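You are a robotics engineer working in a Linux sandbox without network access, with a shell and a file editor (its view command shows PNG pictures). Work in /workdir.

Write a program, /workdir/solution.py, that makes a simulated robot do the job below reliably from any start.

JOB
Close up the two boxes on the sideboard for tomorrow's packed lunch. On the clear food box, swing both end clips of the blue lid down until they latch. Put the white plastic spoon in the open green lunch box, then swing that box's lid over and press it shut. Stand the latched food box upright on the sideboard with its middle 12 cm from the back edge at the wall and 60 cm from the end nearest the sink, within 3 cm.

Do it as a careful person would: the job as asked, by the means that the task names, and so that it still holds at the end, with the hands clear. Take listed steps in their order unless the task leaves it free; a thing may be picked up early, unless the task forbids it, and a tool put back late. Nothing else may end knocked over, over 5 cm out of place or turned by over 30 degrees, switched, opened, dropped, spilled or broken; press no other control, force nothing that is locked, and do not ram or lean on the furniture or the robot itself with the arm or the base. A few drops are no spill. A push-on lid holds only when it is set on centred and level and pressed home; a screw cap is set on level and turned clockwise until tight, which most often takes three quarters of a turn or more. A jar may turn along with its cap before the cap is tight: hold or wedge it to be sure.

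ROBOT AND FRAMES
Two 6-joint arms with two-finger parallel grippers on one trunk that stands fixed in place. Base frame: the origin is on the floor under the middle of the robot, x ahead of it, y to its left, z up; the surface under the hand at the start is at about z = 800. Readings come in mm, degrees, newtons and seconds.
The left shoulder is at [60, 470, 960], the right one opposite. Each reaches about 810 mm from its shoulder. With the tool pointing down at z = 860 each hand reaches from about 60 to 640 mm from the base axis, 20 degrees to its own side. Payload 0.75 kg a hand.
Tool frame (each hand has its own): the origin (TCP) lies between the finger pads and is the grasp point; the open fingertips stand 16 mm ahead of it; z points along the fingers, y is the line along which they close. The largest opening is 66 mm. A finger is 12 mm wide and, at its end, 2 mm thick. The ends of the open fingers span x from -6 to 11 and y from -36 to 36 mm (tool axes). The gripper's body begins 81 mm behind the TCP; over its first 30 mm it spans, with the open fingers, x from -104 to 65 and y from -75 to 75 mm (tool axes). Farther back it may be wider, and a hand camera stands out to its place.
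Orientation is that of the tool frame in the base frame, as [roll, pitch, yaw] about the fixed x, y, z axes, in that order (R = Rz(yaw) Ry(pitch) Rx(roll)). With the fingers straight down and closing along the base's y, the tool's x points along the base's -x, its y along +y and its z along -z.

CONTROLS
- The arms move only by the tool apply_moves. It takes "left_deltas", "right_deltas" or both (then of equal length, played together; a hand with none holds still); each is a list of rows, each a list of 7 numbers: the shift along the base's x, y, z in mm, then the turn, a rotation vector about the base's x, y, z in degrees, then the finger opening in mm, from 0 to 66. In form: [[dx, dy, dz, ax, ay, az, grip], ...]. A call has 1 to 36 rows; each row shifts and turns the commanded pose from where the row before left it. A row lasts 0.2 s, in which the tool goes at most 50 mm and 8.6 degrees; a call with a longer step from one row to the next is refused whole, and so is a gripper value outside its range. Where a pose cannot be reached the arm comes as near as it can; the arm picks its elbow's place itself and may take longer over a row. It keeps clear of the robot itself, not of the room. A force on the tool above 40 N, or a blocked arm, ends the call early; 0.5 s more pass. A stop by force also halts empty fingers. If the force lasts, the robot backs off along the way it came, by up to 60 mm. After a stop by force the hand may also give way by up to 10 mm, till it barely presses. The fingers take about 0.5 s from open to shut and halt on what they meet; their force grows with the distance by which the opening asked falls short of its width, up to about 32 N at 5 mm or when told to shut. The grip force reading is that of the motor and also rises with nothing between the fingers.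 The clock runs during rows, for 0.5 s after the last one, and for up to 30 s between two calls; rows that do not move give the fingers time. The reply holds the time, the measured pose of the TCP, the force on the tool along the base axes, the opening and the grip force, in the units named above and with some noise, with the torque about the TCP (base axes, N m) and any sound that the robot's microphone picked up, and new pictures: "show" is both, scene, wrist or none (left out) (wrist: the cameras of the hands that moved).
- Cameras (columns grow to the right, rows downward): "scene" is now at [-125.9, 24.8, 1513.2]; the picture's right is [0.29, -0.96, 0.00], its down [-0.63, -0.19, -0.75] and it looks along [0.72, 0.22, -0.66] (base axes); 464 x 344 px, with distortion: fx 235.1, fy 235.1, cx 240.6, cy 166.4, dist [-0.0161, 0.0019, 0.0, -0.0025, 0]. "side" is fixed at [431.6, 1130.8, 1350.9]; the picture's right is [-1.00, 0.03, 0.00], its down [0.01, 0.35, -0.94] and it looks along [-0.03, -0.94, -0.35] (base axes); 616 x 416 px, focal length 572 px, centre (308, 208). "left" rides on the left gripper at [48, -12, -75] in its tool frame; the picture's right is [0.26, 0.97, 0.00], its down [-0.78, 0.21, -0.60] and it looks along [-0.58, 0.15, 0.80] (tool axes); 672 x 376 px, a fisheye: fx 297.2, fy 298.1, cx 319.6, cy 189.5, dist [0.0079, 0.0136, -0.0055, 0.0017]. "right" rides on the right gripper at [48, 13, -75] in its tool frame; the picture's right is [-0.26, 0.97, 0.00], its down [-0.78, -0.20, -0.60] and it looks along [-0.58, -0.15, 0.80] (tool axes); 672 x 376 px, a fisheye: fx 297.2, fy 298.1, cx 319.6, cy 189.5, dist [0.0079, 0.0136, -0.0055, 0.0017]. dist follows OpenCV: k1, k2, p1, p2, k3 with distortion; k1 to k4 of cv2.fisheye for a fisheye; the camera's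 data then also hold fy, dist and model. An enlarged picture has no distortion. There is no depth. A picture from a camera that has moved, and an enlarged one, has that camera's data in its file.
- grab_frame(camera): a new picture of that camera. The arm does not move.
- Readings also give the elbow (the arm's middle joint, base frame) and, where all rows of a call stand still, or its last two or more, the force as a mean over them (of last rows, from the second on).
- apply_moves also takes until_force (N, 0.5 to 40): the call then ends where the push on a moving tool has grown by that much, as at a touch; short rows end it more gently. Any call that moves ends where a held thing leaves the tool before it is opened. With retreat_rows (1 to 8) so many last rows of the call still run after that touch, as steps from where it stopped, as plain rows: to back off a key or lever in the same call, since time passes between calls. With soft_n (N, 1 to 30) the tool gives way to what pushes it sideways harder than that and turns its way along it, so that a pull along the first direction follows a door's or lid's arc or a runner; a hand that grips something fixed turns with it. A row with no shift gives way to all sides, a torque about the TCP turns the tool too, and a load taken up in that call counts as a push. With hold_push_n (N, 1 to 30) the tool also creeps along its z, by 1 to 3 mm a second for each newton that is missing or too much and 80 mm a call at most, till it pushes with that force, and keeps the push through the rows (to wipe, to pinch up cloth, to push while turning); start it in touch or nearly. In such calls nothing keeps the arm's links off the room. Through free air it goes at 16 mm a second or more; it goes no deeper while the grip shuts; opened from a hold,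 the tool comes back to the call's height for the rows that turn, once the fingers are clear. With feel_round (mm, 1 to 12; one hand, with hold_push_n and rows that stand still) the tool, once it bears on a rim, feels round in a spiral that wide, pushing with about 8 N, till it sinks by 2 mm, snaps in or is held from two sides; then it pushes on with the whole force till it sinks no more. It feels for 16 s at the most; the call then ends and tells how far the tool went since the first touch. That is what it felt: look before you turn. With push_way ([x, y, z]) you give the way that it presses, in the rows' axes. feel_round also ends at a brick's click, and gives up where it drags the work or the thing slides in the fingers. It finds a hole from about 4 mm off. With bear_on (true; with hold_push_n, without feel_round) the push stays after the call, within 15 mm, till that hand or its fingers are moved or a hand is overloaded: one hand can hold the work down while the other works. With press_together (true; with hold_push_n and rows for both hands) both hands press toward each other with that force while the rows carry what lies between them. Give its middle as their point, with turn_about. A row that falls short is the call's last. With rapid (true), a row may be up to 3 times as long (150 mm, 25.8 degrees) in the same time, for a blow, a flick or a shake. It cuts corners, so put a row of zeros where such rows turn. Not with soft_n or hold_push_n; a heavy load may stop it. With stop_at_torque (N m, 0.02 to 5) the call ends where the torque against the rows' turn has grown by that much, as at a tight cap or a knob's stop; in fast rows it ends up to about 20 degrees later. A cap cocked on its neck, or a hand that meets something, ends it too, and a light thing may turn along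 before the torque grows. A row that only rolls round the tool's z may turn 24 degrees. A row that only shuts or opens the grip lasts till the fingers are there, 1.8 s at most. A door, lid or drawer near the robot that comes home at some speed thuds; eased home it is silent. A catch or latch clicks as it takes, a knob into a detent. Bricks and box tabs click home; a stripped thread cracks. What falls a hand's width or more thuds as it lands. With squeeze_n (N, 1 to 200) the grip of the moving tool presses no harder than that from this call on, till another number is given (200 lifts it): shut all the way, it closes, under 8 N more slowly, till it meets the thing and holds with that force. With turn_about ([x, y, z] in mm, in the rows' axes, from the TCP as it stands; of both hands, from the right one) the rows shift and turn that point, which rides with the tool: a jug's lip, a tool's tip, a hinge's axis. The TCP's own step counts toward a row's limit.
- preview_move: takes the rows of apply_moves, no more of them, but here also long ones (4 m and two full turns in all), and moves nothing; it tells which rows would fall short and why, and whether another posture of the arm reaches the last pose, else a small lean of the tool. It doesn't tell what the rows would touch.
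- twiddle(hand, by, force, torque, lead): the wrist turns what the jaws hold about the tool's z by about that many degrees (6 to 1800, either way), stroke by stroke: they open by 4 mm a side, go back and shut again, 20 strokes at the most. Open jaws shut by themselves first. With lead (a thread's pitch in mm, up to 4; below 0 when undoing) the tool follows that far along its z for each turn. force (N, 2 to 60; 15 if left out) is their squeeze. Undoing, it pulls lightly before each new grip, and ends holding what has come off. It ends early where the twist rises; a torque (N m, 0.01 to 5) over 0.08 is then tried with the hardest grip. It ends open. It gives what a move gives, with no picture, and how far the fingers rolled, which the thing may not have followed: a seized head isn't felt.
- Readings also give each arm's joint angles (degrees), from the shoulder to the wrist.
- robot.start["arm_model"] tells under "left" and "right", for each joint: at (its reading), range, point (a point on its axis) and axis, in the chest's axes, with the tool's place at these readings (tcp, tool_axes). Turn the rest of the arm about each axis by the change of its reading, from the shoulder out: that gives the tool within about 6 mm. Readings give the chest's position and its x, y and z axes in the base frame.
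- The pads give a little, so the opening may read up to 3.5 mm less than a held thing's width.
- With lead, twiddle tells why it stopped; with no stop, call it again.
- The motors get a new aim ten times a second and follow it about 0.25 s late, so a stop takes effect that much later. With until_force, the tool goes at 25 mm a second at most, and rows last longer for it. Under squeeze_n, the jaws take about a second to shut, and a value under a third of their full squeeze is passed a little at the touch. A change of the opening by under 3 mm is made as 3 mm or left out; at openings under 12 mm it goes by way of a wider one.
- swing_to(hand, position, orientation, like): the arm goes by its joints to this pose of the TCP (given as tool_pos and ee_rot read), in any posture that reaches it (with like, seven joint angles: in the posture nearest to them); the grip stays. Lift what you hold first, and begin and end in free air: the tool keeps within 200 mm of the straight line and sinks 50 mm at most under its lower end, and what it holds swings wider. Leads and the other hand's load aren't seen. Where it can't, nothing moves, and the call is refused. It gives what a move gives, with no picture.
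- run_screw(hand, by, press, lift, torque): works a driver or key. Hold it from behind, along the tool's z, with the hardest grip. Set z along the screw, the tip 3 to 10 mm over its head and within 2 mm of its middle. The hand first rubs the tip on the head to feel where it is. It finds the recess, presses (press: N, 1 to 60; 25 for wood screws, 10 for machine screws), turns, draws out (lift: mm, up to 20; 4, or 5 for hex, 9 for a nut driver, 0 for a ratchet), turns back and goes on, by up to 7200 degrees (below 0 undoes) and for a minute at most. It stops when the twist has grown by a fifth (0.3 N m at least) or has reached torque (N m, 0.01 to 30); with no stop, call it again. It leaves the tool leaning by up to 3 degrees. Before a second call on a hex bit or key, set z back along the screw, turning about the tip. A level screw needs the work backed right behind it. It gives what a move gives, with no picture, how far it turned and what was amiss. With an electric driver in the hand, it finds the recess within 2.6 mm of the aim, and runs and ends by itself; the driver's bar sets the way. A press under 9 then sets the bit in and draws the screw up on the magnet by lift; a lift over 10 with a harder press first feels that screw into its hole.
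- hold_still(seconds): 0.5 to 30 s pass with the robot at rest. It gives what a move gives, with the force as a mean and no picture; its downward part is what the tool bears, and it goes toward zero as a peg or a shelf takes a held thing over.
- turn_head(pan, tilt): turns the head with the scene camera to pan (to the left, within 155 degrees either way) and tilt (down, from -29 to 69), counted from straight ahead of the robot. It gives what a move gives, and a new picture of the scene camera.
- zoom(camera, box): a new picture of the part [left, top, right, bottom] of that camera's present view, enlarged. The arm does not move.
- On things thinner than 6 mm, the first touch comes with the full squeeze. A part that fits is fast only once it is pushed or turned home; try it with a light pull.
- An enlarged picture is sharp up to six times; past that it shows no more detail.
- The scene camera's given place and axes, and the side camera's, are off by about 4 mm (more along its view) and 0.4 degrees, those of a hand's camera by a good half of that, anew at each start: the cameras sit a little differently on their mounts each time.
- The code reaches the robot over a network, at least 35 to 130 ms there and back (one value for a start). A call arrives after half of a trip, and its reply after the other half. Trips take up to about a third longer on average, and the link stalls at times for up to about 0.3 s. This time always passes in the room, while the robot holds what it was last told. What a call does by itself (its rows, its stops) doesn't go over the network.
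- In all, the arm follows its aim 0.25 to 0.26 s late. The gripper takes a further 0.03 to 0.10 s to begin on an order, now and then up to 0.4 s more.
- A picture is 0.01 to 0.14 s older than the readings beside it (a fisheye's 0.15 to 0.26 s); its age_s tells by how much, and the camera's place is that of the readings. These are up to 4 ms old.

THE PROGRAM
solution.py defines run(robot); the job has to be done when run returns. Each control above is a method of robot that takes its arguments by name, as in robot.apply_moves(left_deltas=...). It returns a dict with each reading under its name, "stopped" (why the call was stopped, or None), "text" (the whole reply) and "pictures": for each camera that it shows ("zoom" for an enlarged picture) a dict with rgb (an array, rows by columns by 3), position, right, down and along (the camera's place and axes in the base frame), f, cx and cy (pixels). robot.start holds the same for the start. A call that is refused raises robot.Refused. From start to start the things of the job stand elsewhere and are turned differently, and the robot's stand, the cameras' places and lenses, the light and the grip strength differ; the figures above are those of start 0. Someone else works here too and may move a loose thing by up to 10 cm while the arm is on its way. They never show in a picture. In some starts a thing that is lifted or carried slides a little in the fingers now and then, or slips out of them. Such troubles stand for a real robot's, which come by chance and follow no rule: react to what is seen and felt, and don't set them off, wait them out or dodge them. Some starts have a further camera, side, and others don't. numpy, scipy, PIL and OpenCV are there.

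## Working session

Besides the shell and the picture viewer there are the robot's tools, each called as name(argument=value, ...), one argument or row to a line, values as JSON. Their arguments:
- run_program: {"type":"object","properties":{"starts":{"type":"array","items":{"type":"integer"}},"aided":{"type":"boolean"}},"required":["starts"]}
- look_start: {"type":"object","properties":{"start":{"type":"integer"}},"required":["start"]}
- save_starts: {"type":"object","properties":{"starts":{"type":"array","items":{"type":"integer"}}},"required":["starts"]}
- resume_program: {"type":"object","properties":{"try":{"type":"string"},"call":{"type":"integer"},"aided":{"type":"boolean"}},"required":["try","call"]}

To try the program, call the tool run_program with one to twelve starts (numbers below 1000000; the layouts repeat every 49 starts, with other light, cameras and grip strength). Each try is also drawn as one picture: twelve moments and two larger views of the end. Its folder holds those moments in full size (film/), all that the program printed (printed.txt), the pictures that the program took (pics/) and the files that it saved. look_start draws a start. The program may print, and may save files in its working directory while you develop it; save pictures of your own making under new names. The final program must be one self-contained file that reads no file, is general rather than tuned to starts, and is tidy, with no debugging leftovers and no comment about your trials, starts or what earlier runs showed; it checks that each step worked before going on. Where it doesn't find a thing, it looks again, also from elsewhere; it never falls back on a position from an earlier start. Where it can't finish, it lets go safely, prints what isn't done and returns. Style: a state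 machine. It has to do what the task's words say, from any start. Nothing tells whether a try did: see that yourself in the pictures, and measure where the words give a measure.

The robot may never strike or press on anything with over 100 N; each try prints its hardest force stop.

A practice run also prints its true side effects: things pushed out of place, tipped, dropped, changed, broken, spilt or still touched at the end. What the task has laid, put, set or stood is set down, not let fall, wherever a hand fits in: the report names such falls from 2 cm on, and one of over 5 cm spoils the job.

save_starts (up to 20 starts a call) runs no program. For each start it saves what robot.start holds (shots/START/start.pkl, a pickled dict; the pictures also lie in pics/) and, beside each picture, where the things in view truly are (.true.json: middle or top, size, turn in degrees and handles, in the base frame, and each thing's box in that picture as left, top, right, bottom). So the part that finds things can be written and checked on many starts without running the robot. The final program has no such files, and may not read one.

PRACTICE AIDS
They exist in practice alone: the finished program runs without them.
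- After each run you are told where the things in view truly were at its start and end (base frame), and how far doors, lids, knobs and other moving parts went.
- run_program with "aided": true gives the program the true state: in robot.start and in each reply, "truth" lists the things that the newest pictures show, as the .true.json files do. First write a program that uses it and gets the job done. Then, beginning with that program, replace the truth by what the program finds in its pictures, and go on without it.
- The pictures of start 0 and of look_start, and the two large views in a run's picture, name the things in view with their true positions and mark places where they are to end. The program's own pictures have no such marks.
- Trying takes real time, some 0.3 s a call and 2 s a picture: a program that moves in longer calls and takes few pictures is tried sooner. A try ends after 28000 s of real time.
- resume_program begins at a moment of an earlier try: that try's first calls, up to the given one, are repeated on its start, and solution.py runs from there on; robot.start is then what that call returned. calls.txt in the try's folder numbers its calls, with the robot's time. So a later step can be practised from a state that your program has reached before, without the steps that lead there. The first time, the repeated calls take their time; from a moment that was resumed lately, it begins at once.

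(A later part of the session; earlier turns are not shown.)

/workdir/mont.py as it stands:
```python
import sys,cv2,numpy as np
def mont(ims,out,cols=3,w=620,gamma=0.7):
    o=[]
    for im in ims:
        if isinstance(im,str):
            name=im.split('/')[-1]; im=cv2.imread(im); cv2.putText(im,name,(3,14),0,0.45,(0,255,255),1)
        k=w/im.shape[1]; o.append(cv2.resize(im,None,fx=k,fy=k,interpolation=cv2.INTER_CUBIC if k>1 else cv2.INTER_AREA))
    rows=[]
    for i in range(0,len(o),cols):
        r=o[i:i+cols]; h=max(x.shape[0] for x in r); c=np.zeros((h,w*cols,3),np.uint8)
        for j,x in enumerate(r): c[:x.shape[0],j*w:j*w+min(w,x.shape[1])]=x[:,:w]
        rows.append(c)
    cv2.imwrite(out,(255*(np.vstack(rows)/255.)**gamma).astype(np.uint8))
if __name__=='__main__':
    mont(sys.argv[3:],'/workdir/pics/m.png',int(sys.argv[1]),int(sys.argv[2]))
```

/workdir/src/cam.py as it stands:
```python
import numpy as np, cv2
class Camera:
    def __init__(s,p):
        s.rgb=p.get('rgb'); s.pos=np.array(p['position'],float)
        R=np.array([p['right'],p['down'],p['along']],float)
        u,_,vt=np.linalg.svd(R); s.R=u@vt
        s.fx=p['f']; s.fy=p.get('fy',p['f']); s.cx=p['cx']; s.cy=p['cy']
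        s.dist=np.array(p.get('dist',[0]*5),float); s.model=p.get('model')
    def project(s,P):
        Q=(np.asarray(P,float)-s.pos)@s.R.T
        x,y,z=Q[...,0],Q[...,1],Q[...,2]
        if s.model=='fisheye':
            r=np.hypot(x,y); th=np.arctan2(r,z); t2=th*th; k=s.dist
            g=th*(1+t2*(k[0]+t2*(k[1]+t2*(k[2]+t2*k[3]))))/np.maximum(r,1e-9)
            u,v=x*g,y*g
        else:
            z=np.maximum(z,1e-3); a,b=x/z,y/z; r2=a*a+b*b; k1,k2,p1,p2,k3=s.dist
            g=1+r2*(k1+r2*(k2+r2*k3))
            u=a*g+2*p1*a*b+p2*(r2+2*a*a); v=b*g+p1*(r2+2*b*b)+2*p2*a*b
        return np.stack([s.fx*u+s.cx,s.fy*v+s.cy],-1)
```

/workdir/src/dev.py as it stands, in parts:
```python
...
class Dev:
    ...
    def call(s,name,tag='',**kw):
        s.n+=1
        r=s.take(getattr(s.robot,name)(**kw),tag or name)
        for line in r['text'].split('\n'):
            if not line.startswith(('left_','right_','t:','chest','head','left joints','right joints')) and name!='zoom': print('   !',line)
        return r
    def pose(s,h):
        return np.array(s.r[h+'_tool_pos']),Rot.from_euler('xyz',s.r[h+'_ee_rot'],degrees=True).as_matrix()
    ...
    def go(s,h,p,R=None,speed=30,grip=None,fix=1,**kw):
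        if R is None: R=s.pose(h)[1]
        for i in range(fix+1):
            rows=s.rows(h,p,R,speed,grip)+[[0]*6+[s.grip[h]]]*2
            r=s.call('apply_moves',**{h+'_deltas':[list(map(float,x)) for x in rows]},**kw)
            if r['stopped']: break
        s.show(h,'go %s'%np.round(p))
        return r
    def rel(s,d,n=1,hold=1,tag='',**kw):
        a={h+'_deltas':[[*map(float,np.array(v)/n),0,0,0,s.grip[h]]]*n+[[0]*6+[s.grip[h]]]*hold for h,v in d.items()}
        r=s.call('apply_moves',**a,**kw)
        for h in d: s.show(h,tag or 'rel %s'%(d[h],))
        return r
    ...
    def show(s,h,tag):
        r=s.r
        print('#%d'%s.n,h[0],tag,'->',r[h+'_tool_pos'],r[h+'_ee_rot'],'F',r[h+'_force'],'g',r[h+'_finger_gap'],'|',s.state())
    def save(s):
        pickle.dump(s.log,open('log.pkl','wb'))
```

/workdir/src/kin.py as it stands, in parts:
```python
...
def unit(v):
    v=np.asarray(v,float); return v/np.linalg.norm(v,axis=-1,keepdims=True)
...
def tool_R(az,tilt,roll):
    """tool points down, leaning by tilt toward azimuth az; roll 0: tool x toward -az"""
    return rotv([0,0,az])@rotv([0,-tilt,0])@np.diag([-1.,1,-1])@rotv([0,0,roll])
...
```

run_program(
  starts=[0],
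  aided=true,
)

```text
start 0: the program ran to its end; ended at 37 s after 30 calls; force stops 1, the hardest at 40 N; side effects: none; picture: runs/007_start0/film.png
truly, at the start (base frame, mm): left food box clip middle [450.0, -167.0, 863.0], turned to 100.0 degrees (shut 0.0, open 100.0); right food box clip middle [450.0, 27.0, 863.0], turned to 100.0 degrees (shut 0.0, open 100.0); plastic spoon middle [382.0, 255.0, 806.0], turned -20.0 degrees; lunch box middle [555.0, 191.0, 821.0], turned -87.0 degrees; lunch box lid middle [667.0, 197.0, 910.0], turned to 105.0 degrees (shut 0.0, open 105.0); food box middle [450.0, -70.0, 830.0], turned 90.0 degrees; lid middle [450.0, -70.0, 859.0], turned 90.0 degrees; fragrant rice box middle [598.0, -310.0, 885.0], turned -90.0 degrees
truly, at the end (base frame, mm): left food box clip middle [471.0, -158.0, 852.0], turned to 0.0 degrees (shut 0.0, open 100.0); right food box clip middle [465.0, 12.0, 852.0], turned to 0.0 degrees (shut 0.0, open 100.0); plastic spoon middle [382.0, 255.0, 806.0], turned -20.0 degrees; lunch box middle [555.0, 191.0, 821.0], turned -87.0 degrees; lunch box lid middle [667.0, 197.0, 910.0], turned to 105.0 degrees (shut 0.0, open 105.0); food box middle [468.0, -73.0, 830.0], turned 92.0 degrees; sideboard top top [488.0, -150.0, 800.0], turned -90.0 degrees; lid middle [468.0, -73.0, 859.0], turned 92.0 degrees; fragrant rice box middle [598.0, -310.0, 885.0], turned -90.0 degrees; lid middle [598.0, -450.0, 907.0], turned -95.0 degrees; tea tin middle [598.0, -450.0, 856.0], turned -95.0 degrees; top sideboard drawer middle [422.0, -150.0, 630.0], slid to 0.0 (shut 0.0, open 308.0); cereal bowl middle [600.0, 470.0, 834.0], turned 90.0 degrees
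truly, parts that move: left food box clip turns from 0 (shut) to 100 (open) degrees: 100 at the start, -0 to 100 on the way, 0 at the end; right food box clip turns from 0 (shut) to 100 (open) degrees: 100 at the start, -0 to 100 on the way, 0 at the end; lunch box lid turns from 0 (shut) to 105 (open) degrees: 105 at the start, 105 to 105 on the way, 105 at the end; top sideboard drawer slides from 0 (shut) to 308 (open) mm: 0 at the start, 0 to 0 on the way, 0 at the end; dial turns from 0 (shut) to 355 (open) degrees: 0 at the start, 0 to 0 on the way, 0 at the end
 [0, 3, 0] -> [449.2, -170.1, 854.3] [179.8, 44.3, -112.0] F [-12.2, -17.4, 4.1] g 0.0 |  F[457, -70, 830] y91 t0 c- 9.1 c+ 7.7
#20 l rel [0, -3, 0] -> [448.8, 31.0, 849.3] [-179.8, 43.7, 110.9] F [-14.3, 21.7, 5.6] g 0.0 |  F[457, -70, 830] y91 t0 c- 9.1 c+ 7.7
#21 r rel [0, 3, 0] -> [450.4, -170.6, 853.8] [179.9, 44.1, -112.2] F [-11.7, -19.5, 6.2] g 0.0 |  F[460, -71, 830] y91 t0 c- 8.4 c+ 6.6
#21 l rel [0, -3, 0] -> [451.3, 29.8, 849.0] [-179.8, 43.7, 111.2] F [-13.5, 25.2, 6.9] g 0.0 |  F[460, -71, 830] y91 t0 c- 8.4 c+ 6.6
   ! heard: click
#22 r rel [0, 3, 0] -> [451.8, -169.2, 853.6] [-180.0, 44.1, -112.4] F [-11.9, -21.1, 4.9] g 0.0 |  F[462, -70, 830] y91 t0 c- 8.3 c+ -0.0
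#22 l rel [0, -3, 0] -> [453.2, 28.6, 848.6] [-179.9, 43.6, 111.3] F [-14.3, 26.2, 5.8] g 0.0 |  F[462, -70, 830] y91 t0 c- 8.3 c+ -0.0
#23 r rel [0, 3, 0] -> [454.4, -169.5, 853.2] [-179.8, 44.0, -112.6] F [-12.3, -24.8, 6.0] g 0.0 |  F[464, -70, 830] y91 t0 c- 7.2 c+ -0.0
#23 l rel [0, -3, 0] -> [454.9, 28.0, 848.6] [179.9, 43.6, 111.3] F [-17.5, 31.1, 7.6] g 0.0 |  F[464, -70, 830] y91 t0 c- 7.2 c+ -0.0
#24 r rel [0, 3, 0] -> [457.0, -169.6, 853.4] [-179.7, 43.9, -113.1] F [-12.2, -28.3, 6.8] g 0.0 |  F[466, -71, 830] y92 t0 c- 6.7 c+ -0.0
#24 l rel [0, -3, 0] -> [456.3, 27.6, 848.3] [179.9, 43.4, 111.5] F [-17.4, 33.1, 7.7] g 0.0 |  F[466, -71, 830] y92 t0 c- 6.7 c+ -0.0
   ! heard: click
   ! stops so far: 1, the hardest at 40 N
   ! stopped in row 2 (left hand): the force on the tool passed its limit at 40 N (the readings are from after the stop); the commanded pose is now the measured one
#25 r rel [0, 3, 0] -> [459.2, -169.9, 853.3] [-179.6, 43.8, -113.5] F [-1.6, -1.1, -0.3] g 0.0 |  F[468, -72, 830] y92 t0 c- -0.0 c+ -0.0
#25 l rel [0, -3, 0] -> [460.5, 26.7, 848.8] [179.7, 43.7, 111.8] F [0.8, 0.6, 1.3] g 0.0 |  F[468, -72, 830] y92 t0 c- -0.0 c+ -0.0
   ! stops so far: 1, the hardest at 40 N
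#27 r rel [0, -50, 0] -> [458.6, -219.0, 845.4] [179.4, 43.3, -114.0] F [13.3, 5.2, -7.9] g 0.0 |  F[468, -73, 830] y92 t0 c- 0.0 c+ 0.0
#27 l rel [0, 50, 0] -> [457.4, 74.7, 837.0] [-179.7, 42.6, 112.1] F [13.5, -11.4, -8.2] g 0.0 |  F[468, -73, 830] y92 t0 c- 0.0 c+ 0.0
   ! stops so far: 1, the hardest at 40 N
#28 r rel [0, 0, 50] -> [455.3, -221.2, 891.4] [178.8, 42.8, -114.6] F [-2.5, 0.8, -9.0] g 0.0 |  F[468, -73, 830] y92 t0 c- 0.0 c+ 0.0
#28 l rel [0, 0, 50] -> [455.0, 77.4, 882.4] [-179.1, 42.0, 112.6] F [-1.8, 1.0, -8.8] g 0.0 |  F[468, -73, 830] y92 t0 c- 0.0 c+ 0.0
```

```bash
cd /workdir; cut -c1-200 runs/007_start0/printed.txt | head -28; python3 mont.py 4 460 $(ls runs/007_start0/pics/*.png | grep -v 000_)
```

```text
#1 l go [ 300  250 1000] -> [299.4, 249.5, 996.8] [-179.6, 8.8, 150.1] F [10.1, -11.8, 4.1] g 66.0 |  F[450, -70, 830] y90 t0 c- 100.0 c+ 100.0
#2 r go [ 300 -300 1000] -> [300.3, -300.5, 1002.0] [179.4, 9.1, -149.8] F [10.4, 8.0, 4.4] g 66.0 |  F[450, -70, 830] y90 t0 c- 100.0 c+ 100.0
#3 l go [446.  45. 921.] -> [440.6, 46.3, 924.7] [-178.9, 45.8, 110.0] F [-13.8, 10.6, 2.8] g 0.0 |  F[450, -70, 830] y90 t0 c- 100.0 c+ 100.0
#4 r go [ 446. -185.  921.] -> [439.2, -189.3, 923.1] [179.2, 45.7, -110.4] F [-14.2, -4.5, 1.0] g 0.0 |  F[450, -70, 830] y90 t0 c- 100.0 c+ 100.0
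#5 l go [446.  45. 891.] -> [449.7, 45.2, 894.4] [179.6, 45.5, 110.0] F [-2.9, 3.5, 4.6] g 0.0 |  F[450, -70, 830] y90 t0 c- 100.0 c+ 100.0
#6 r go [ 446. -185.  891.] -> [447.4, -186.3, 891.8] [179.8, 45.2, -110.2] F [-10.0, -5.8, 3.2] g 0.0 |  F[450, -70, 830] y90 t0 c- 100.0 c+ 100.0
#8 l go [446.  45. 859.] -> [445.1, 44.9, 857.1] [-180.0, 44.8, 110.0] F [1.0, 1.8, 3.1] g 0.0 |  F[450, -70, 830] y90 t0 c- 100.0 c+ 41.0
#10 r go [ 446. -185.  859.] -> [444.4, -184.2, 854.6] [179.5, 44.7, -110.5] F [7.5, 1.7, 0.5] g 0.0 |  F[450, -69, 830] y91 t0 c- 52.4 c+ 41.0
#12 r rel [0, 3, 0] -> [443.5, -182.7, 854.5] [179.3, 44.7, -110.8] F [1.1, -1.2, 1.2] g 0.0 |  F[450, -69, 830] y90 t0 c- 49.9 c+ 41.0
#12 l rel [0, -3, 0] -> [442.9, 44.1, 855.2] [-179.8, 44.4, 110.1] F [-8.7, 8.4, 4.8] g 0.0 |  F[450, -69, 830] y90 t0 c- 49.9 c+ 41.0
#13 r rel [0, 3, 0] -> [441.7, -179.8, 853.9] [179.1, 44.5, -111.0] F [-5.8, -4.5, 1.0] g 0.0 |  F[450, -68, 830] y90 t0 c- 44.0 c+ 35.4
#13 l rel [0, -3, 0] -> [442.3, 42.3, 853.6] [-179.7, 44.3, 110.2] F [-10.7, 12.4, 4.6] g 0.0 |  F[450, -68, 830] y90 t0 c- 44.0 c+ 35.4
#14 r rel [0, 3, 0] -> [441.0, -178.1, 853.5] [179.1, 44.4, -110.9] F [-8.7, -6.1, 1.9] g 0.0 |  F[450, -69, 831] y90 t0 c- 39.1 c+ 26.4
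#14 l rel [0, -3, 0] -> [442.7, 39.0, 852.3] [-179.6, 44.3, 110.2] F [-11.2, 11.8, 3.6] g 0.0 |  F[450, -69, 831] y90 t0 c- 39.1 c+ 26.4
#15 r rel [0, 3, 0] -> [440.5, -174.7, 855.1] [179.2, 44.5, -110.9] F [-10.9, -7.2, 3.3] g 0.0 |  F[450, -69, 831] y90 t1 c- 31.9 c+ 20.4
#15 l rel [0, -3, 0] -> [442.8, 36.8, 852.6] [-179.6, 44.2, 110.2] F [-11.7, 12.3, 4.2] g 0.0 |  F[450, -69, 831] y90 t1 c- 31.9 c+ 20.4
#16 r rel [0, 3, 0] -> [441.7, -170.8, 855.9] [179.3, 44.6, -110.9] F [-11.3, -8.2, 3.5] g 0.0 |  F[450, -68, 832] y90 t1 c- 20.2 c+ 10.8
#16 l rel [0, -3, 0] -> [443.0, 34.0, 853.3] [-179.6, 44.2, 110.2] F [-11.0, 10.6, 3.4] g 0.0 |  F[450, -68, 832] y90 t1 c- 20.2 c+ 10.8
#17 r rel [0, 3, 0] -> [441.9, -170.2, 855.7] [179.4, 44.5, -110.9] F [-11.4, -9.6, 4.0] g 0.0 |  F[451, -70, 831] y90 t1 c- 10.5 c+ 10.2
#17 l rel [0, -3, 0] -> [444.2, 32.4, 852.3] [-179.6, 44.1, 110.4] F [-11.4, 14.5, 3.9] g 0.0 |  F[451, -70, 831] y90 t1 c- 10.5 c+ 10.2
#18 r rel [0, 3, 0] -> [444.9, -170.0, 855.1] [179.6, 44.5, -111.3] F [-12.0, -12.3, 3.7] g 0.0 |  F[452, -70, 831] y90 t0 c- 10.0 c+ 9.2
#18 l rel [0, -3, 0] -> [445.4, 32.0, 850.4] [-179.7, 43.9, 110.4] F [-13.1, 17.7, 4.2] g 0.0 |  F[452, -70, 831] y90 t0 c- 10.0 c+ 9.2
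#19 r rel [0, 3, 0] -> [446.7, -169.8, 854.8] [179.7, 44.4, -111.5] F [-12.0, -14.6, 4.9] g 0.0 |  F[454, -70, 830] y90 t0 c- 9.6 c+ 8.5
#19 l rel [0, -3, 0] -> [447.1, 31.9, 849.3] [-179.7, 43.8, 110.8] F [-12.5, 19.6, 5.0] g 0.0 |  F[454, -70, 830] y90 t0 c- 9.6 c+ 8.5
#20 r rel [0, 3, 0] -> [449.2, -170.1, 854.3] [179.8, 44.3, -112.0] F [-12.2, -17.4, 4.1] g 0.0 |  F[457, -70, 830] y91 t0 c- 9.1 c+ 7.7
#20 l rel [0, -3, 0] -> [448.8, 31.0, 849.3] [-179.8, 43.7, 110.9] F [-14.3, 21.7, 5.6] g 0.0 |  F[457, -70, 830] y91 t0 c- 9.1 c+ 7.7
#21 r rel [0, 3, 0] -> [450.4, -170.6, 853.8] [179.9, 44.1, -112.2] F [-11.7, -19.5, 6.2] g 0.0 |  F[460, -71, 830] y91 t0 c- 8.4 c+ 6.6
#21 l rel [0, -3, 0] -> [451.3, 29.8, 849.0] [-179.8, 43.7, 111.2] F [-13.5, 25.2, 6.9] g 0.0 |  F[460, -71, 830] y91 t0 c- 8.4 c+ 6.6
```

View /workdir/pics/m.png

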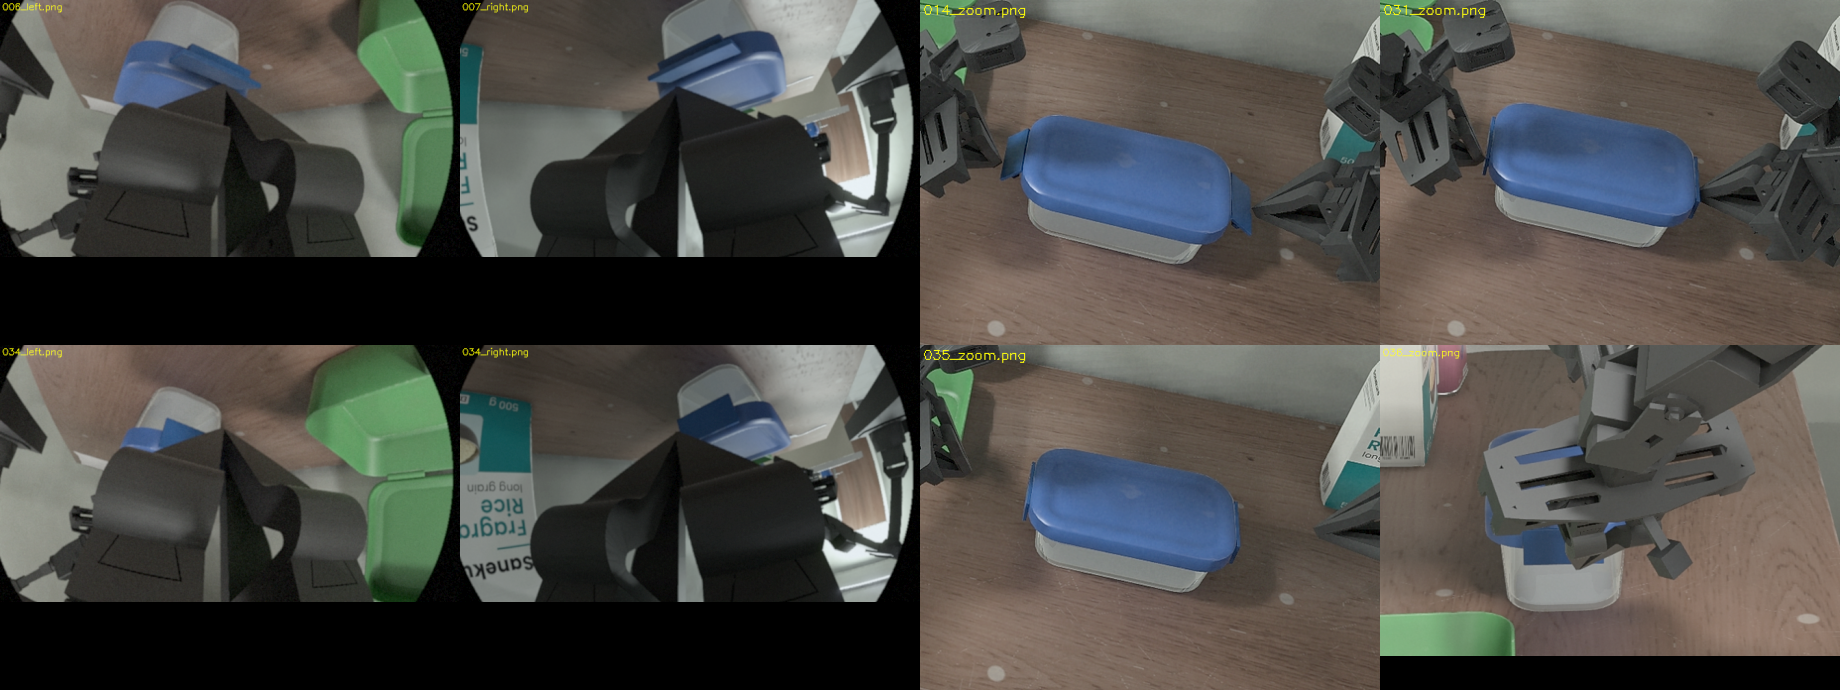

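```bash
cd /workdir; cat > exp1.py <<'E'
def run(robot):
    D=Dev(robot)
    D.watch=('lunch box','lunch box lid')
    try:
        LL=D.T['lunch box lid']; piv=np.array(LL['pivot']); h=unit(LL['axis']); Z=np.array([0,0,1.]); b=np.cross(h,Z)
        def pt(a,e,n,s=0):
            a=np.radians(a); return piv+e*(-b*np.cos(a)+Z*np.sin(a))+n*(b*np.sin(a)+Z*np.cos(a))+s*h
        D.go('right',[280,-400,1050],tool_R(0,0,0),fix=0)
        D.go('left',[300,380,1040],tool_R(0,0,0),fix=0)
        S=Camera(robot.start['pictures']['side'])
        def snap():
            p,R=D.pose('left'); c=S.project(p-110*R[:,2])
            D.call('zoom',camera='side',box=[max(0,c[0]-190),max(0,c[1]-135),min(616,c[0]+190),c[1]+135])
        D.go('left',[420,400,920],tool_R(0,0,0),grip=0); snap()
        D.go('left',[420,400,920],tool_R(0,0,-90)); snap()
        D.go('left',[420,400,920],tool_R(0,0,-90),grip=66); snap()
        D.go('left',[520,400,1000],tool_R(0,80,0),grip=0); snap()
        R=tool_R(-10,50,0)
        D.go('left',pt(105,175,20)-16*R[:,2],R,show='wrist')
        D.go('left',pt(105,150,20)-16*R[:,2],R,show='wrist')
        for i in range(7): D.rel({'left':[0,0,-3]})
        snap()
        for a in range(105,40,-5):
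            D.rel({'left':np.round(pt(a-5,134,20)-pt(a,134,20),1)},2)
            if a%20==5: snap()
        D.rel({'left':[0,0,50]},2)
        D.call('hold_still',seconds=2); D.show('left','')
        snap()
        R=tool_R(-10,20,0)
        D.go('left',pt(45,110,70)-16*R[:,2],R)
        D.go('left',pt(20,110,33)-16*R[:,2],R)
        D.go('left',pt(0,115,45)-16*R[:,2],R)
        for i in range(16):
            r=D.rel({'left':[0,0,-3]})
            if 'click' in r['text'] or r['stopped']: break
        snap()
        D.rel({'left':[0,0,90]},3)
        D.go('left',[300,450,1040],tool_R(0,0,0),fix=0)
        D.call('zoom',camera='side',box=[140,210,300,340])
        D.call('zoom',camera='scene',box=[205,135,295,205])
    finally:
        D.save()
E
cat src/cam.py src/kin.py src/dev.py exp1.py > solution.py
```

```text
(no output)
```

run_program(
  starts=[0],
  aided=true,
)

```text
start 0: the program ran to its end; ended at 86 s after 73 calls; force stops 0; side effects: none; picture: runs/008_start0/film.png
truly, at the start (base frame, mm): left food box clip middle [450.0, -167.0, 863.0], turned to 100.0 degrees (shut 0.0, open 100.0); right food box clip middle [450.0, 27.0, 863.0], turned to 100.0 degrees (shut 0.0, open 100.0); plastic spoon middle [382.0, 255.0, 806.0], turned -20.0 degrees; lunch box middle [555.0, 191.0, 821.0], turned -87.0 degrees; lunch box lid middle [667.0, 197.0, 910.0], turned to 105.0 degrees (shut 0.0, open 105.0); food box middle [450.0, -70.0, 830.0], turned 90.0 degrees; lid middle [450.0, -70.0, 859.0], turned 90.0 degrees; fragrant rice box middle [598.0, -310.0, 885.0], turned -90.0 degrees
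truly, at the end (base frame, mm): left food box clip middle [450.0, -167.0, 863.0], turned to 100.0 degrees (shut 0.0, open 100.0); right food box clip middle [450.0, 27.0, 863.0], turned to 100.0 degrees (shut 0.0, open 100.0); plastic spoon middle [382.0, 255.0, 806.0], turned -20.0 degrees; lunch box middle [587.0, 195.0, 821.0], turned -81.0 degrees; lunch box lid middle [586.0, 194.0, 870.0], turned to 2.5 degrees (shut 0.0, open 105.0); food box middle [450.0, -70.0, 830.0], turned 90.0 degrees; lid middle [598.0, -450.0, 907.0], turned -95.0 degrees; fragrant rice box middle [598.0, -310.0, 885.0], turned -90.0 degrees; cereal bowl middle [600.0, 470.0, 834.0], turned 90.0 degrees; tea tin middle [598.0, -450.0, 856.0], turned -95.0 degrees; napkin middle [449.0, -671.0, 801.0], its own corners [[297.0, -531.0, 801.0], [309.0, -812.0, 802.0], [592.0, -806.0, 801.0], [581.0, -524.0, 801.0]], 100% lying open; lid middle [450.0, -70.0, 859.0], turned 90.0 degrees; dial middle [640.0, -570.0, 848.0], turned to 0.0 degrees (shut 0.0, open 355.0)
truly, parts that move: left food box clip turns from 0 (shut) to 100 (open) degrees: 100 at the start, 100 to 100 on the way, 100 at the end; right food box clip turns from 0 (shut) to 100 (open) degrees: 100 at the start, 100 to 100 on the way, 100 at the end; lunch box lid turns from 0 (shut) to 105 (open) degrees: 105 at the start, 2.5 to 105 on the way, 2.5 at the end; dial turns from 0 (shut) to 355 (open) degrees: 0 at the start, 0 to 0 on the way, 0 at the end; top sideboard drawer slides from 0 (shut) to 308 (open) mm: 0 at the start, 0 to 0 on the way, 0 at the end
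 -0.8] g 0.0 |  L[587, 195, 821] y-81 t0 LL 2.5
#52 l go [506. 189. 904.] -> [505.4, 189.4, 905.3] [179.9, 20.2, 170.0] F [17.5, -11.6, -2.0] g 0.0 |  L[587, 195, 821] y-81 t0 LL 2.5
#53 l rel [0, 0, -3] -> [504.4, 189.1, 903.3] [180.0, 20.4, 170.0] F [16.3, -10.7, -0.7] g 0.0 |  L[587, 195, 821] y-81 t0 LL 2.5
#54 l rel [0, 0, -3] -> [504.5, 189.0, 902.3] [-179.9, 20.5, 170.1] F [14.8, -10.1, 0.8] g 0.0 |  L[587, 195, 821] y-81 t0 LL 2.5
#55 l rel [0, 0, -3] -> [504.8, 188.8, 901.1] [-179.8, 20.8, 170.1] F [12.5, -7.7, 0.6] g 0.0 |  L[587, 195, 821] y-81 t0 LL 2.5
#56 l rel [0, 0, -3] -> [504.7, 188.4, 901.1] [-179.7, 20.8, 170.1] F [8.7, -6.0, 0.7] g 0.0 |  L[587, 195, 821] y-81 t0 LL 2.5
#57 l rel [0, 0, -3] -> [504.7, 187.8, 900.1] [-179.5, 21.0, 170.2] F [9.8, -7.5, 3.0] g 0.0 |  L[587, 195, 821] y-81 t0 LL 2.5
#58 l rel [0, 0, -3] -> [505.5, 186.9, 900.5] [-179.3, 21.3, 170.2] F [7.8, -6.6, 4.1] g 0.0 |  L[587, 195, 821] y-81 t0 LL 2.5
#59 l rel [0, 0, -3] -> [504.8, 187.2, 898.3] [-179.3, 21.3, 170.2] F [3.7, -2.7, 4.1] g 0.0 |  L[587, 195, 821] y-81 t0 LL 2.5
#60 l rel [0, 0, -3] -> [505.4, 186.9, 897.7] [-179.1, 21.6, 170.3] F [5.1, -3.5, 5.8] g 0.0 |  L[587, 195, 821] y-81 t0 LL 2.5
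#61 l rel [0, 0, -3] -> [505.7, 186.8, 897.5] [-179.0, 21.8, 170.4] F [3.7, -1.6, 5.4] g 0.0 |  L[587, 195, 821] y-81 t0 LL 2.5
#62 l rel [0, 0, -3] -> [506.3, 186.4, 895.2] [-179.0, 21.9, 170.4] F [3.5, -1.8, 5.9] g 0.0 |  L[587, 195, 821] y-81 t0 LL 2.5
#63 l rel [0, 0, -3] -> [506.3, 186.4, 892.4] [-179.0, 21.9, 170.3] F [3.3, -2.6, 6.2] g 0.0 |  L[587, 195, 821] y-81 t0 LL 2.5
#64 l rel [0, 0, -3] -> [506.1, 186.5, 889.3] [-179.0, 21.9, 170.3] F [3.3, -2.5, 5.7] g 0.0 |  L[587, 195, 821] y-81 t0 LL 2.5
#65 l rel [0, 0, -3] -> [506.2, 186.3, 886.6] [-179.0, 22.0, 170.3] F [3.7, -2.2, 6.7] g 0.0 |  L[587, 195, 821] y-81 t0 LL 2.5
#66 l rel [0, 0, -3] -> [506.0, 186.9, 883.4] [-179.0, 22.0, 170.4] F [2.7, -2.4, 6.6] g 0.0 |  L[587, 195, 821] y-81 t0 LL 2.5
#67 l rel [0, 0, -3] -> [505.6, 186.9, 880.1] [-179.0, 21.9, 170.3] F [3.6, -2.4, 5.1] g 0.0 |  L[587, 195, 821] y-81 t0 LL 2.5
#68 l rel [0, 0, -3] -> [505.8, 186.8, 877.2] [-179.0, 21.9, 170.3] F [2.7, -3.4, 6.7] g 0.0 |  L[587, 195, 821] y-81 t0 LL 2.5
#70 l rel [0, 0, 90] -> [504.7, 189.1, 939.5] [179.7, 19.4, 169.9] F [-1.5, 0.3, -10.1] g 0.0 |  L[587, 195, 821] y-81 t0 LL 2.5
#71 l go [ 300  450 1040] -> [304.3, 447.5, 1064.5] [-178.6, 1.9, -179.5] F [12.6, -3.4, 6.4] g 0.0 |  L[587, 195, 821] y-81 t0 LL 2.5
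```

```bash
cd /workdir; cut -c1-170 runs/008_start0/printed.txt | head -34; python3 mont.py 4 470 $(ls runs/008_start0/pics/*zoom.png | grep -v 000_) $(ls runs/008_start0/pics/*left.png | tail -1)
```

```text
#1 r go [ 280 -400 1050] -> [280.7, -401.3, 1053.7] [179.7, -0.6, -180.0] F [10.7, 5.5, 7.8] g 66.0 |  L[555, 191, 821] y-87 t0 LL 105.0
#2 l go [ 300  380 1040] -> [300.9, 380.1, 1042.0] [-179.9, -0.9, 179.7] F [12.6, -6.6, 6.0] g 66.0 |  L[555, 191, 821] y-87 t0 LL 105.0
#4 l go [420 400 920] -> [420.6, 400.7, 918.8] [-180.0, 0.3, -180.0] F [-14.5, 3.2, -1.2] g 0.0 |  L[555, 191, 821] y-87 t0 LL 105.0
#7 l go [420 400 920] -> [422.8, 398.6, 915.0] [179.6, 0.4, -90.0] F [13.6, -3.9, 1.2] g 0.0 |  L[555, 191, 821] y-87 t0 LL 105.0
#10 l go [420 400 920] -> [420.1, 400.8, 919.6] [-180.0, 0.0, -89.8] F [15.6, -3.2, -1.9] g 66.0 |  L[555, 191, 821] y-87 t0 LL 105.0
#13 l go [ 520  400 1000] -> [520.7, 402.4, 1000.0] [179.2, 79.9, 179.4] F [3.0, 2.1, 7.6] g 0.0 |  L[555, 191, 821] y-87 t0 LL 105.0
#16 l go [ 678.  201. 1018.] -> [678.5, 201.3, 1011.8] [-180.0, 49.3, 169.9] F [-18.8, 10.9, -6.7] g 0.0 |  L[555, 191, 821] y-87 t0 LL 105.0
#18 l go [672. 201. 994.] -> [672.3, 199.3, 993.9] [179.8, 50.1, 169.7] F [21.5, -12.2, 3.5] g 0.0 |  L[555, 191, 822] y-87 t0 LL 103.8
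#19 l rel [0, 0, -3] -> [671.7, 199.2, 994.4] [-180.0, 50.2, 169.8] F [16.7, -8.2, 5.3] g 0.0 |  L[555, 191, 822] y-87 t0 LL 103.6
#20 l rel [0, 0, -3] -> [671.9, 199.3, 994.3] [179.9, 50.6, 169.7] F [22.4, -11.8, 7.7] g 0.0 |  L[555, 191, 822] y-87 t0 LL 103.7
#21 l rel [0, 0, -3] -> [672.2, 199.6, 994.0] [180.0, 50.8, 169.8] F [22.2, -11.5, 8.7] g 0.0 |  L[555, 191, 822] y-87 t0 LL 103.8
#22 l rel [0, 0, -3] -> [672.0, 199.7, 994.0] [-179.7, 51.1, 170.0] F [22.8, -10.8, 10.0] g 0.0 |  L[555, 191, 822] y-87 t0 LL 103.8
#23 l rel [0, 0, -3] -> [672.3, 199.7, 993.9] [-179.6, 51.3, 170.1] F [18.7, -9.2, 10.2] g 0.0 |  L[555, 191, 822] y-87 t0 LL 103.9
#24 l rel [0, 0, -3] -> [672.6, 199.8, 993.8] [-179.6, 51.6, 170.1] F [19.8, -10.0, 9.2] g 0.0 |  L[555, 191, 822] y-87 t0 LL 104.0
#25 l rel [0, 0, -3] -> [673.3, 199.7, 993.5] [-179.6, 51.9, 170.1] F [22.1, -10.9, 11.4] g 0.0 |  L[555, 191, 822] y-87 t0 LL 104.3
#27 l rel [-11.   -0.7   4.2] -> [662.1, 200.3, 996.4] [-179.4, 51.7, 170.3] F [20.7, -10.2, 11.4] g 0.0 |  L[553, 192, 822] y-87 t0 LL 100.6
#29 l rel [-11.3  -0.7   3.3] -> [651.4, 199.7, 998.5] [-179.4, 51.6, 170.4] F [19.3, -9.8, 10.7] g 0.0 |  L[553, 192, 822] y-87 t0 LL 96.2
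#30 l rel [-11.6  -0.7   2.3] -> [640.5, 199.1, 1000.4] [-179.4, 51.6, 170.4] F [17.7, -9.2, 11.3] g 0.0 |  L[553, 192, 822] y-87 t0 LL 91.8
#31 l rel [-11.7  -0.7   1.2] -> [627.4, 198.6, 1001.1] [-179.4, 51.5, 170.3] F [16.2, -9.3, 10.8] g 0.0 |  L[553, 192, 822] y-87 t0 LL 86.7
#32 l rel [-11.8  -0.7   0.2] -> [616.2, 197.9, 1001.1] [-179.6, 51.4, 170.2] F [14.6, -8.4, 9.9] g 0.0 |  L[553, 192, 822] y-87 t0 LL 82.1
#34 l rel [-11.8  -0.7  -0.8] -> [601.9, 196.5, 989.9] [180.0, 50.1, 170.0] F [9.6, -6.4, 4.7] g 0.0 |  L[563, 192, 841] y-87 t19 LL 51.3
#35 l rel [-11.7  -0.7  -1.9] -> [589.6, 195.1, 976.7] [179.3, 49.0, 169.4] F [17.2, -11.5, 0.4] g 0.0 |  L[571, 193, 849] y-87 t29 LL 30.4
#36 l rel [-11.4  -0.7  -2.9] -> [577.8, 194.9, 974.2] [179.3, 49.1, 169.5] F [16.0, -11.0, 0.0] g 0.0 |  L[568, 192, 846] y-87 t25 LL 29.4
#37 l rel [-11.2  -0.7  -3.9] -> [566.1, 192.9, 970.0] [179.1, 49.0, 169.3] F [15.9, -11.8, -1.2] g 0.0 |  L[587, 195, 822] y-81 t0 LL 3.0
#39 l rel [-10.8  -0.6  -4.8] -> [556.0, 193.4, 964.7] [179.1, 48.9, 169.4] F [16.2, -12.1, -1.7] g 0.0 |  L[587, 195, 821] y-81 t0 LL 2.5
#40 l rel [-10.3  -0.6  -5.7] -> [545.2, 192.4, 958.4] [179.0, 49.0, 169.3] F [15.8, -11.6, -3.2] g 0.0 |  L[587, 195, 821] y-81 t0 LL 2.5
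#41 l rel [-9.8 -0.6 -6.6] -> [535.9, 192.7, 953.4] [179.0, 49.1, 169.3] F [16.0, -11.2, -3.0] g 0.0 |  L[587, 195, 821] y-81 t0 LL 2.5
#42 l rel [-9.2 -0.6 -7.4] -> [526.5, 192.7, 947.5] [178.9, 49.1, 169.3] F [14.8, -11.6, -2.5] g 0.0 |  L[587, 195, 821] y-81 t0 LL 2.5
#44 l rel [0, 0, 50] -> [525.2, 192.6, 992.0] [178.7, 48.5, 168.9] F [1.0, 1.4, -9.3] g 0.0 |  L[587, 195, 821] y-81 t0 LL 2.5
#45 l  -> [525.2, 192.5, 992.1] [178.7, 48.5, 169.0] F [-0.5, 0.9, -9.1] g 0.0 |  L[587, 195, 821] y-81 t0 LL 2.5
#48 l go [592. 194. 986.] -> [592.6, 195.0, 986.9] [-179.7, 20.1, 170.4] F [-17.3, 7.6, -2.5] g 0.0 |  L[587, 195, 821] y-81 t0 LL 2.5
#50 l go [529. 190. 928.] -> [529.8, 191.0, 928.1] [179.9, 20.1, 170.0] F [18.5, -11.9, -0.8] g 0.0 |  L[587, 195, 821] y-81 t0 LL 2.5
#52 l go [506. 189. 904.] -> [505.4, 189.4, 905.3] [179.9, 20.2, 170.0] F [17.5, -11.6, -2.0] g 0.0 |  L[587, 195, 821] y-81 t0 LL 2.5
#53 l rel [0, 0, -3] -> [504.4, 189.1, 903.3] [180.0, 20.4, 170.0] F [16.3, -10.7, -0.7] g 0.0 |  L[587, 195, 821] y-81 t0 LL 2.5
```

View /workdir/pics/m.png

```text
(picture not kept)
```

```bash
cd /workdir; sed -i "s/r=s.take(getattr(s.robot,name)(\*\*kw),tag or name)/r=s.take(getattr(s.robot,name)(**kw),(name,kw))/" src/dev.py
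cat > exp1.py <<'E'
def run(robot):
    D=Dev(robot); D.watch=()
    rng=np.random.default_rng(int(robot.start['left_tool_pos'][0]))
    try:
        F=np.array(D.T['food box']['centre']); L=np.array(D.T['lunch box']['centre']); S=np.array(D.T['plastic spoon']['centre'])
        D.go('right',[280,-400,1040],tool_R(0,0,0),fix=0)
        D.go('left',[280,420,1040],tool_R(0,0,0),fix=0)
        r=D.call('turn_head',pan=5,tilt=45); C=Camera(r['pictures']['scene'])
        for p,w in((F,40),(L+[30,0,50],55),(S,40)):
            c=C.project(p); D.call('zoom',camera='scene',box=[c[0]-w,c[1]-.75*w,c[0]+w,c[1]+.75*w])
        C=Camera(robot.start['pictures']['side'])
        for p,w in((F,60),(L+[30,0,50],110),(S,70)):
            c=C.project(p); D.call('zoom',camera='side',box=[c[0]-w,c[1]-.675*w,c[0]+w,min(416,c[1]+.675*w)])
        def wiggle(h,n):
            for i in range(n):
                d=rng.normal(size=3)*rng.choice([3,8]); v=rng.normal(size=3)*rng.choice([0,2.])
                for sg in (1,-1):
                    D.call('apply_moves',**{h+'_deltas':[[*(sg*d).tolist(),*(sg*v).tolist(),66]]+[[0]*6+[66]]*2})
        for az,t,ro,dz in((30,10,0,130),(60,45,0,100),(0,45,0,110),(40,30,60,130),(40,50,-80,140)):
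            R=tool_R(az,t,ro); D.go('right',F+[0,-40,30]-dz*R[:,2]+15*R[:,0],R); D.call('grab_frame',camera='right'); wiggle('right',3)
        D.go('right',[280,-400,1000],tool_R(0,0,0),fix=0)
        for az,t,ro,dz in((-20,10,0,210),(-10,45,0,200),(-40,60,0,200),(-30,35,40,210),(-30,45,-50,210)):
            R=tool_R(az,t,ro); D.go('left',L+[0,0,30]-dz*R[:,2]+15*R[:,0],R); D.call('grab_frame',camera='left'); wiggle('left',3)
    finally:
        D.save()
E
cat src/cam.py src/kin.py src/dev.py exp1.py > solution.py
```

```text
(no output)
```

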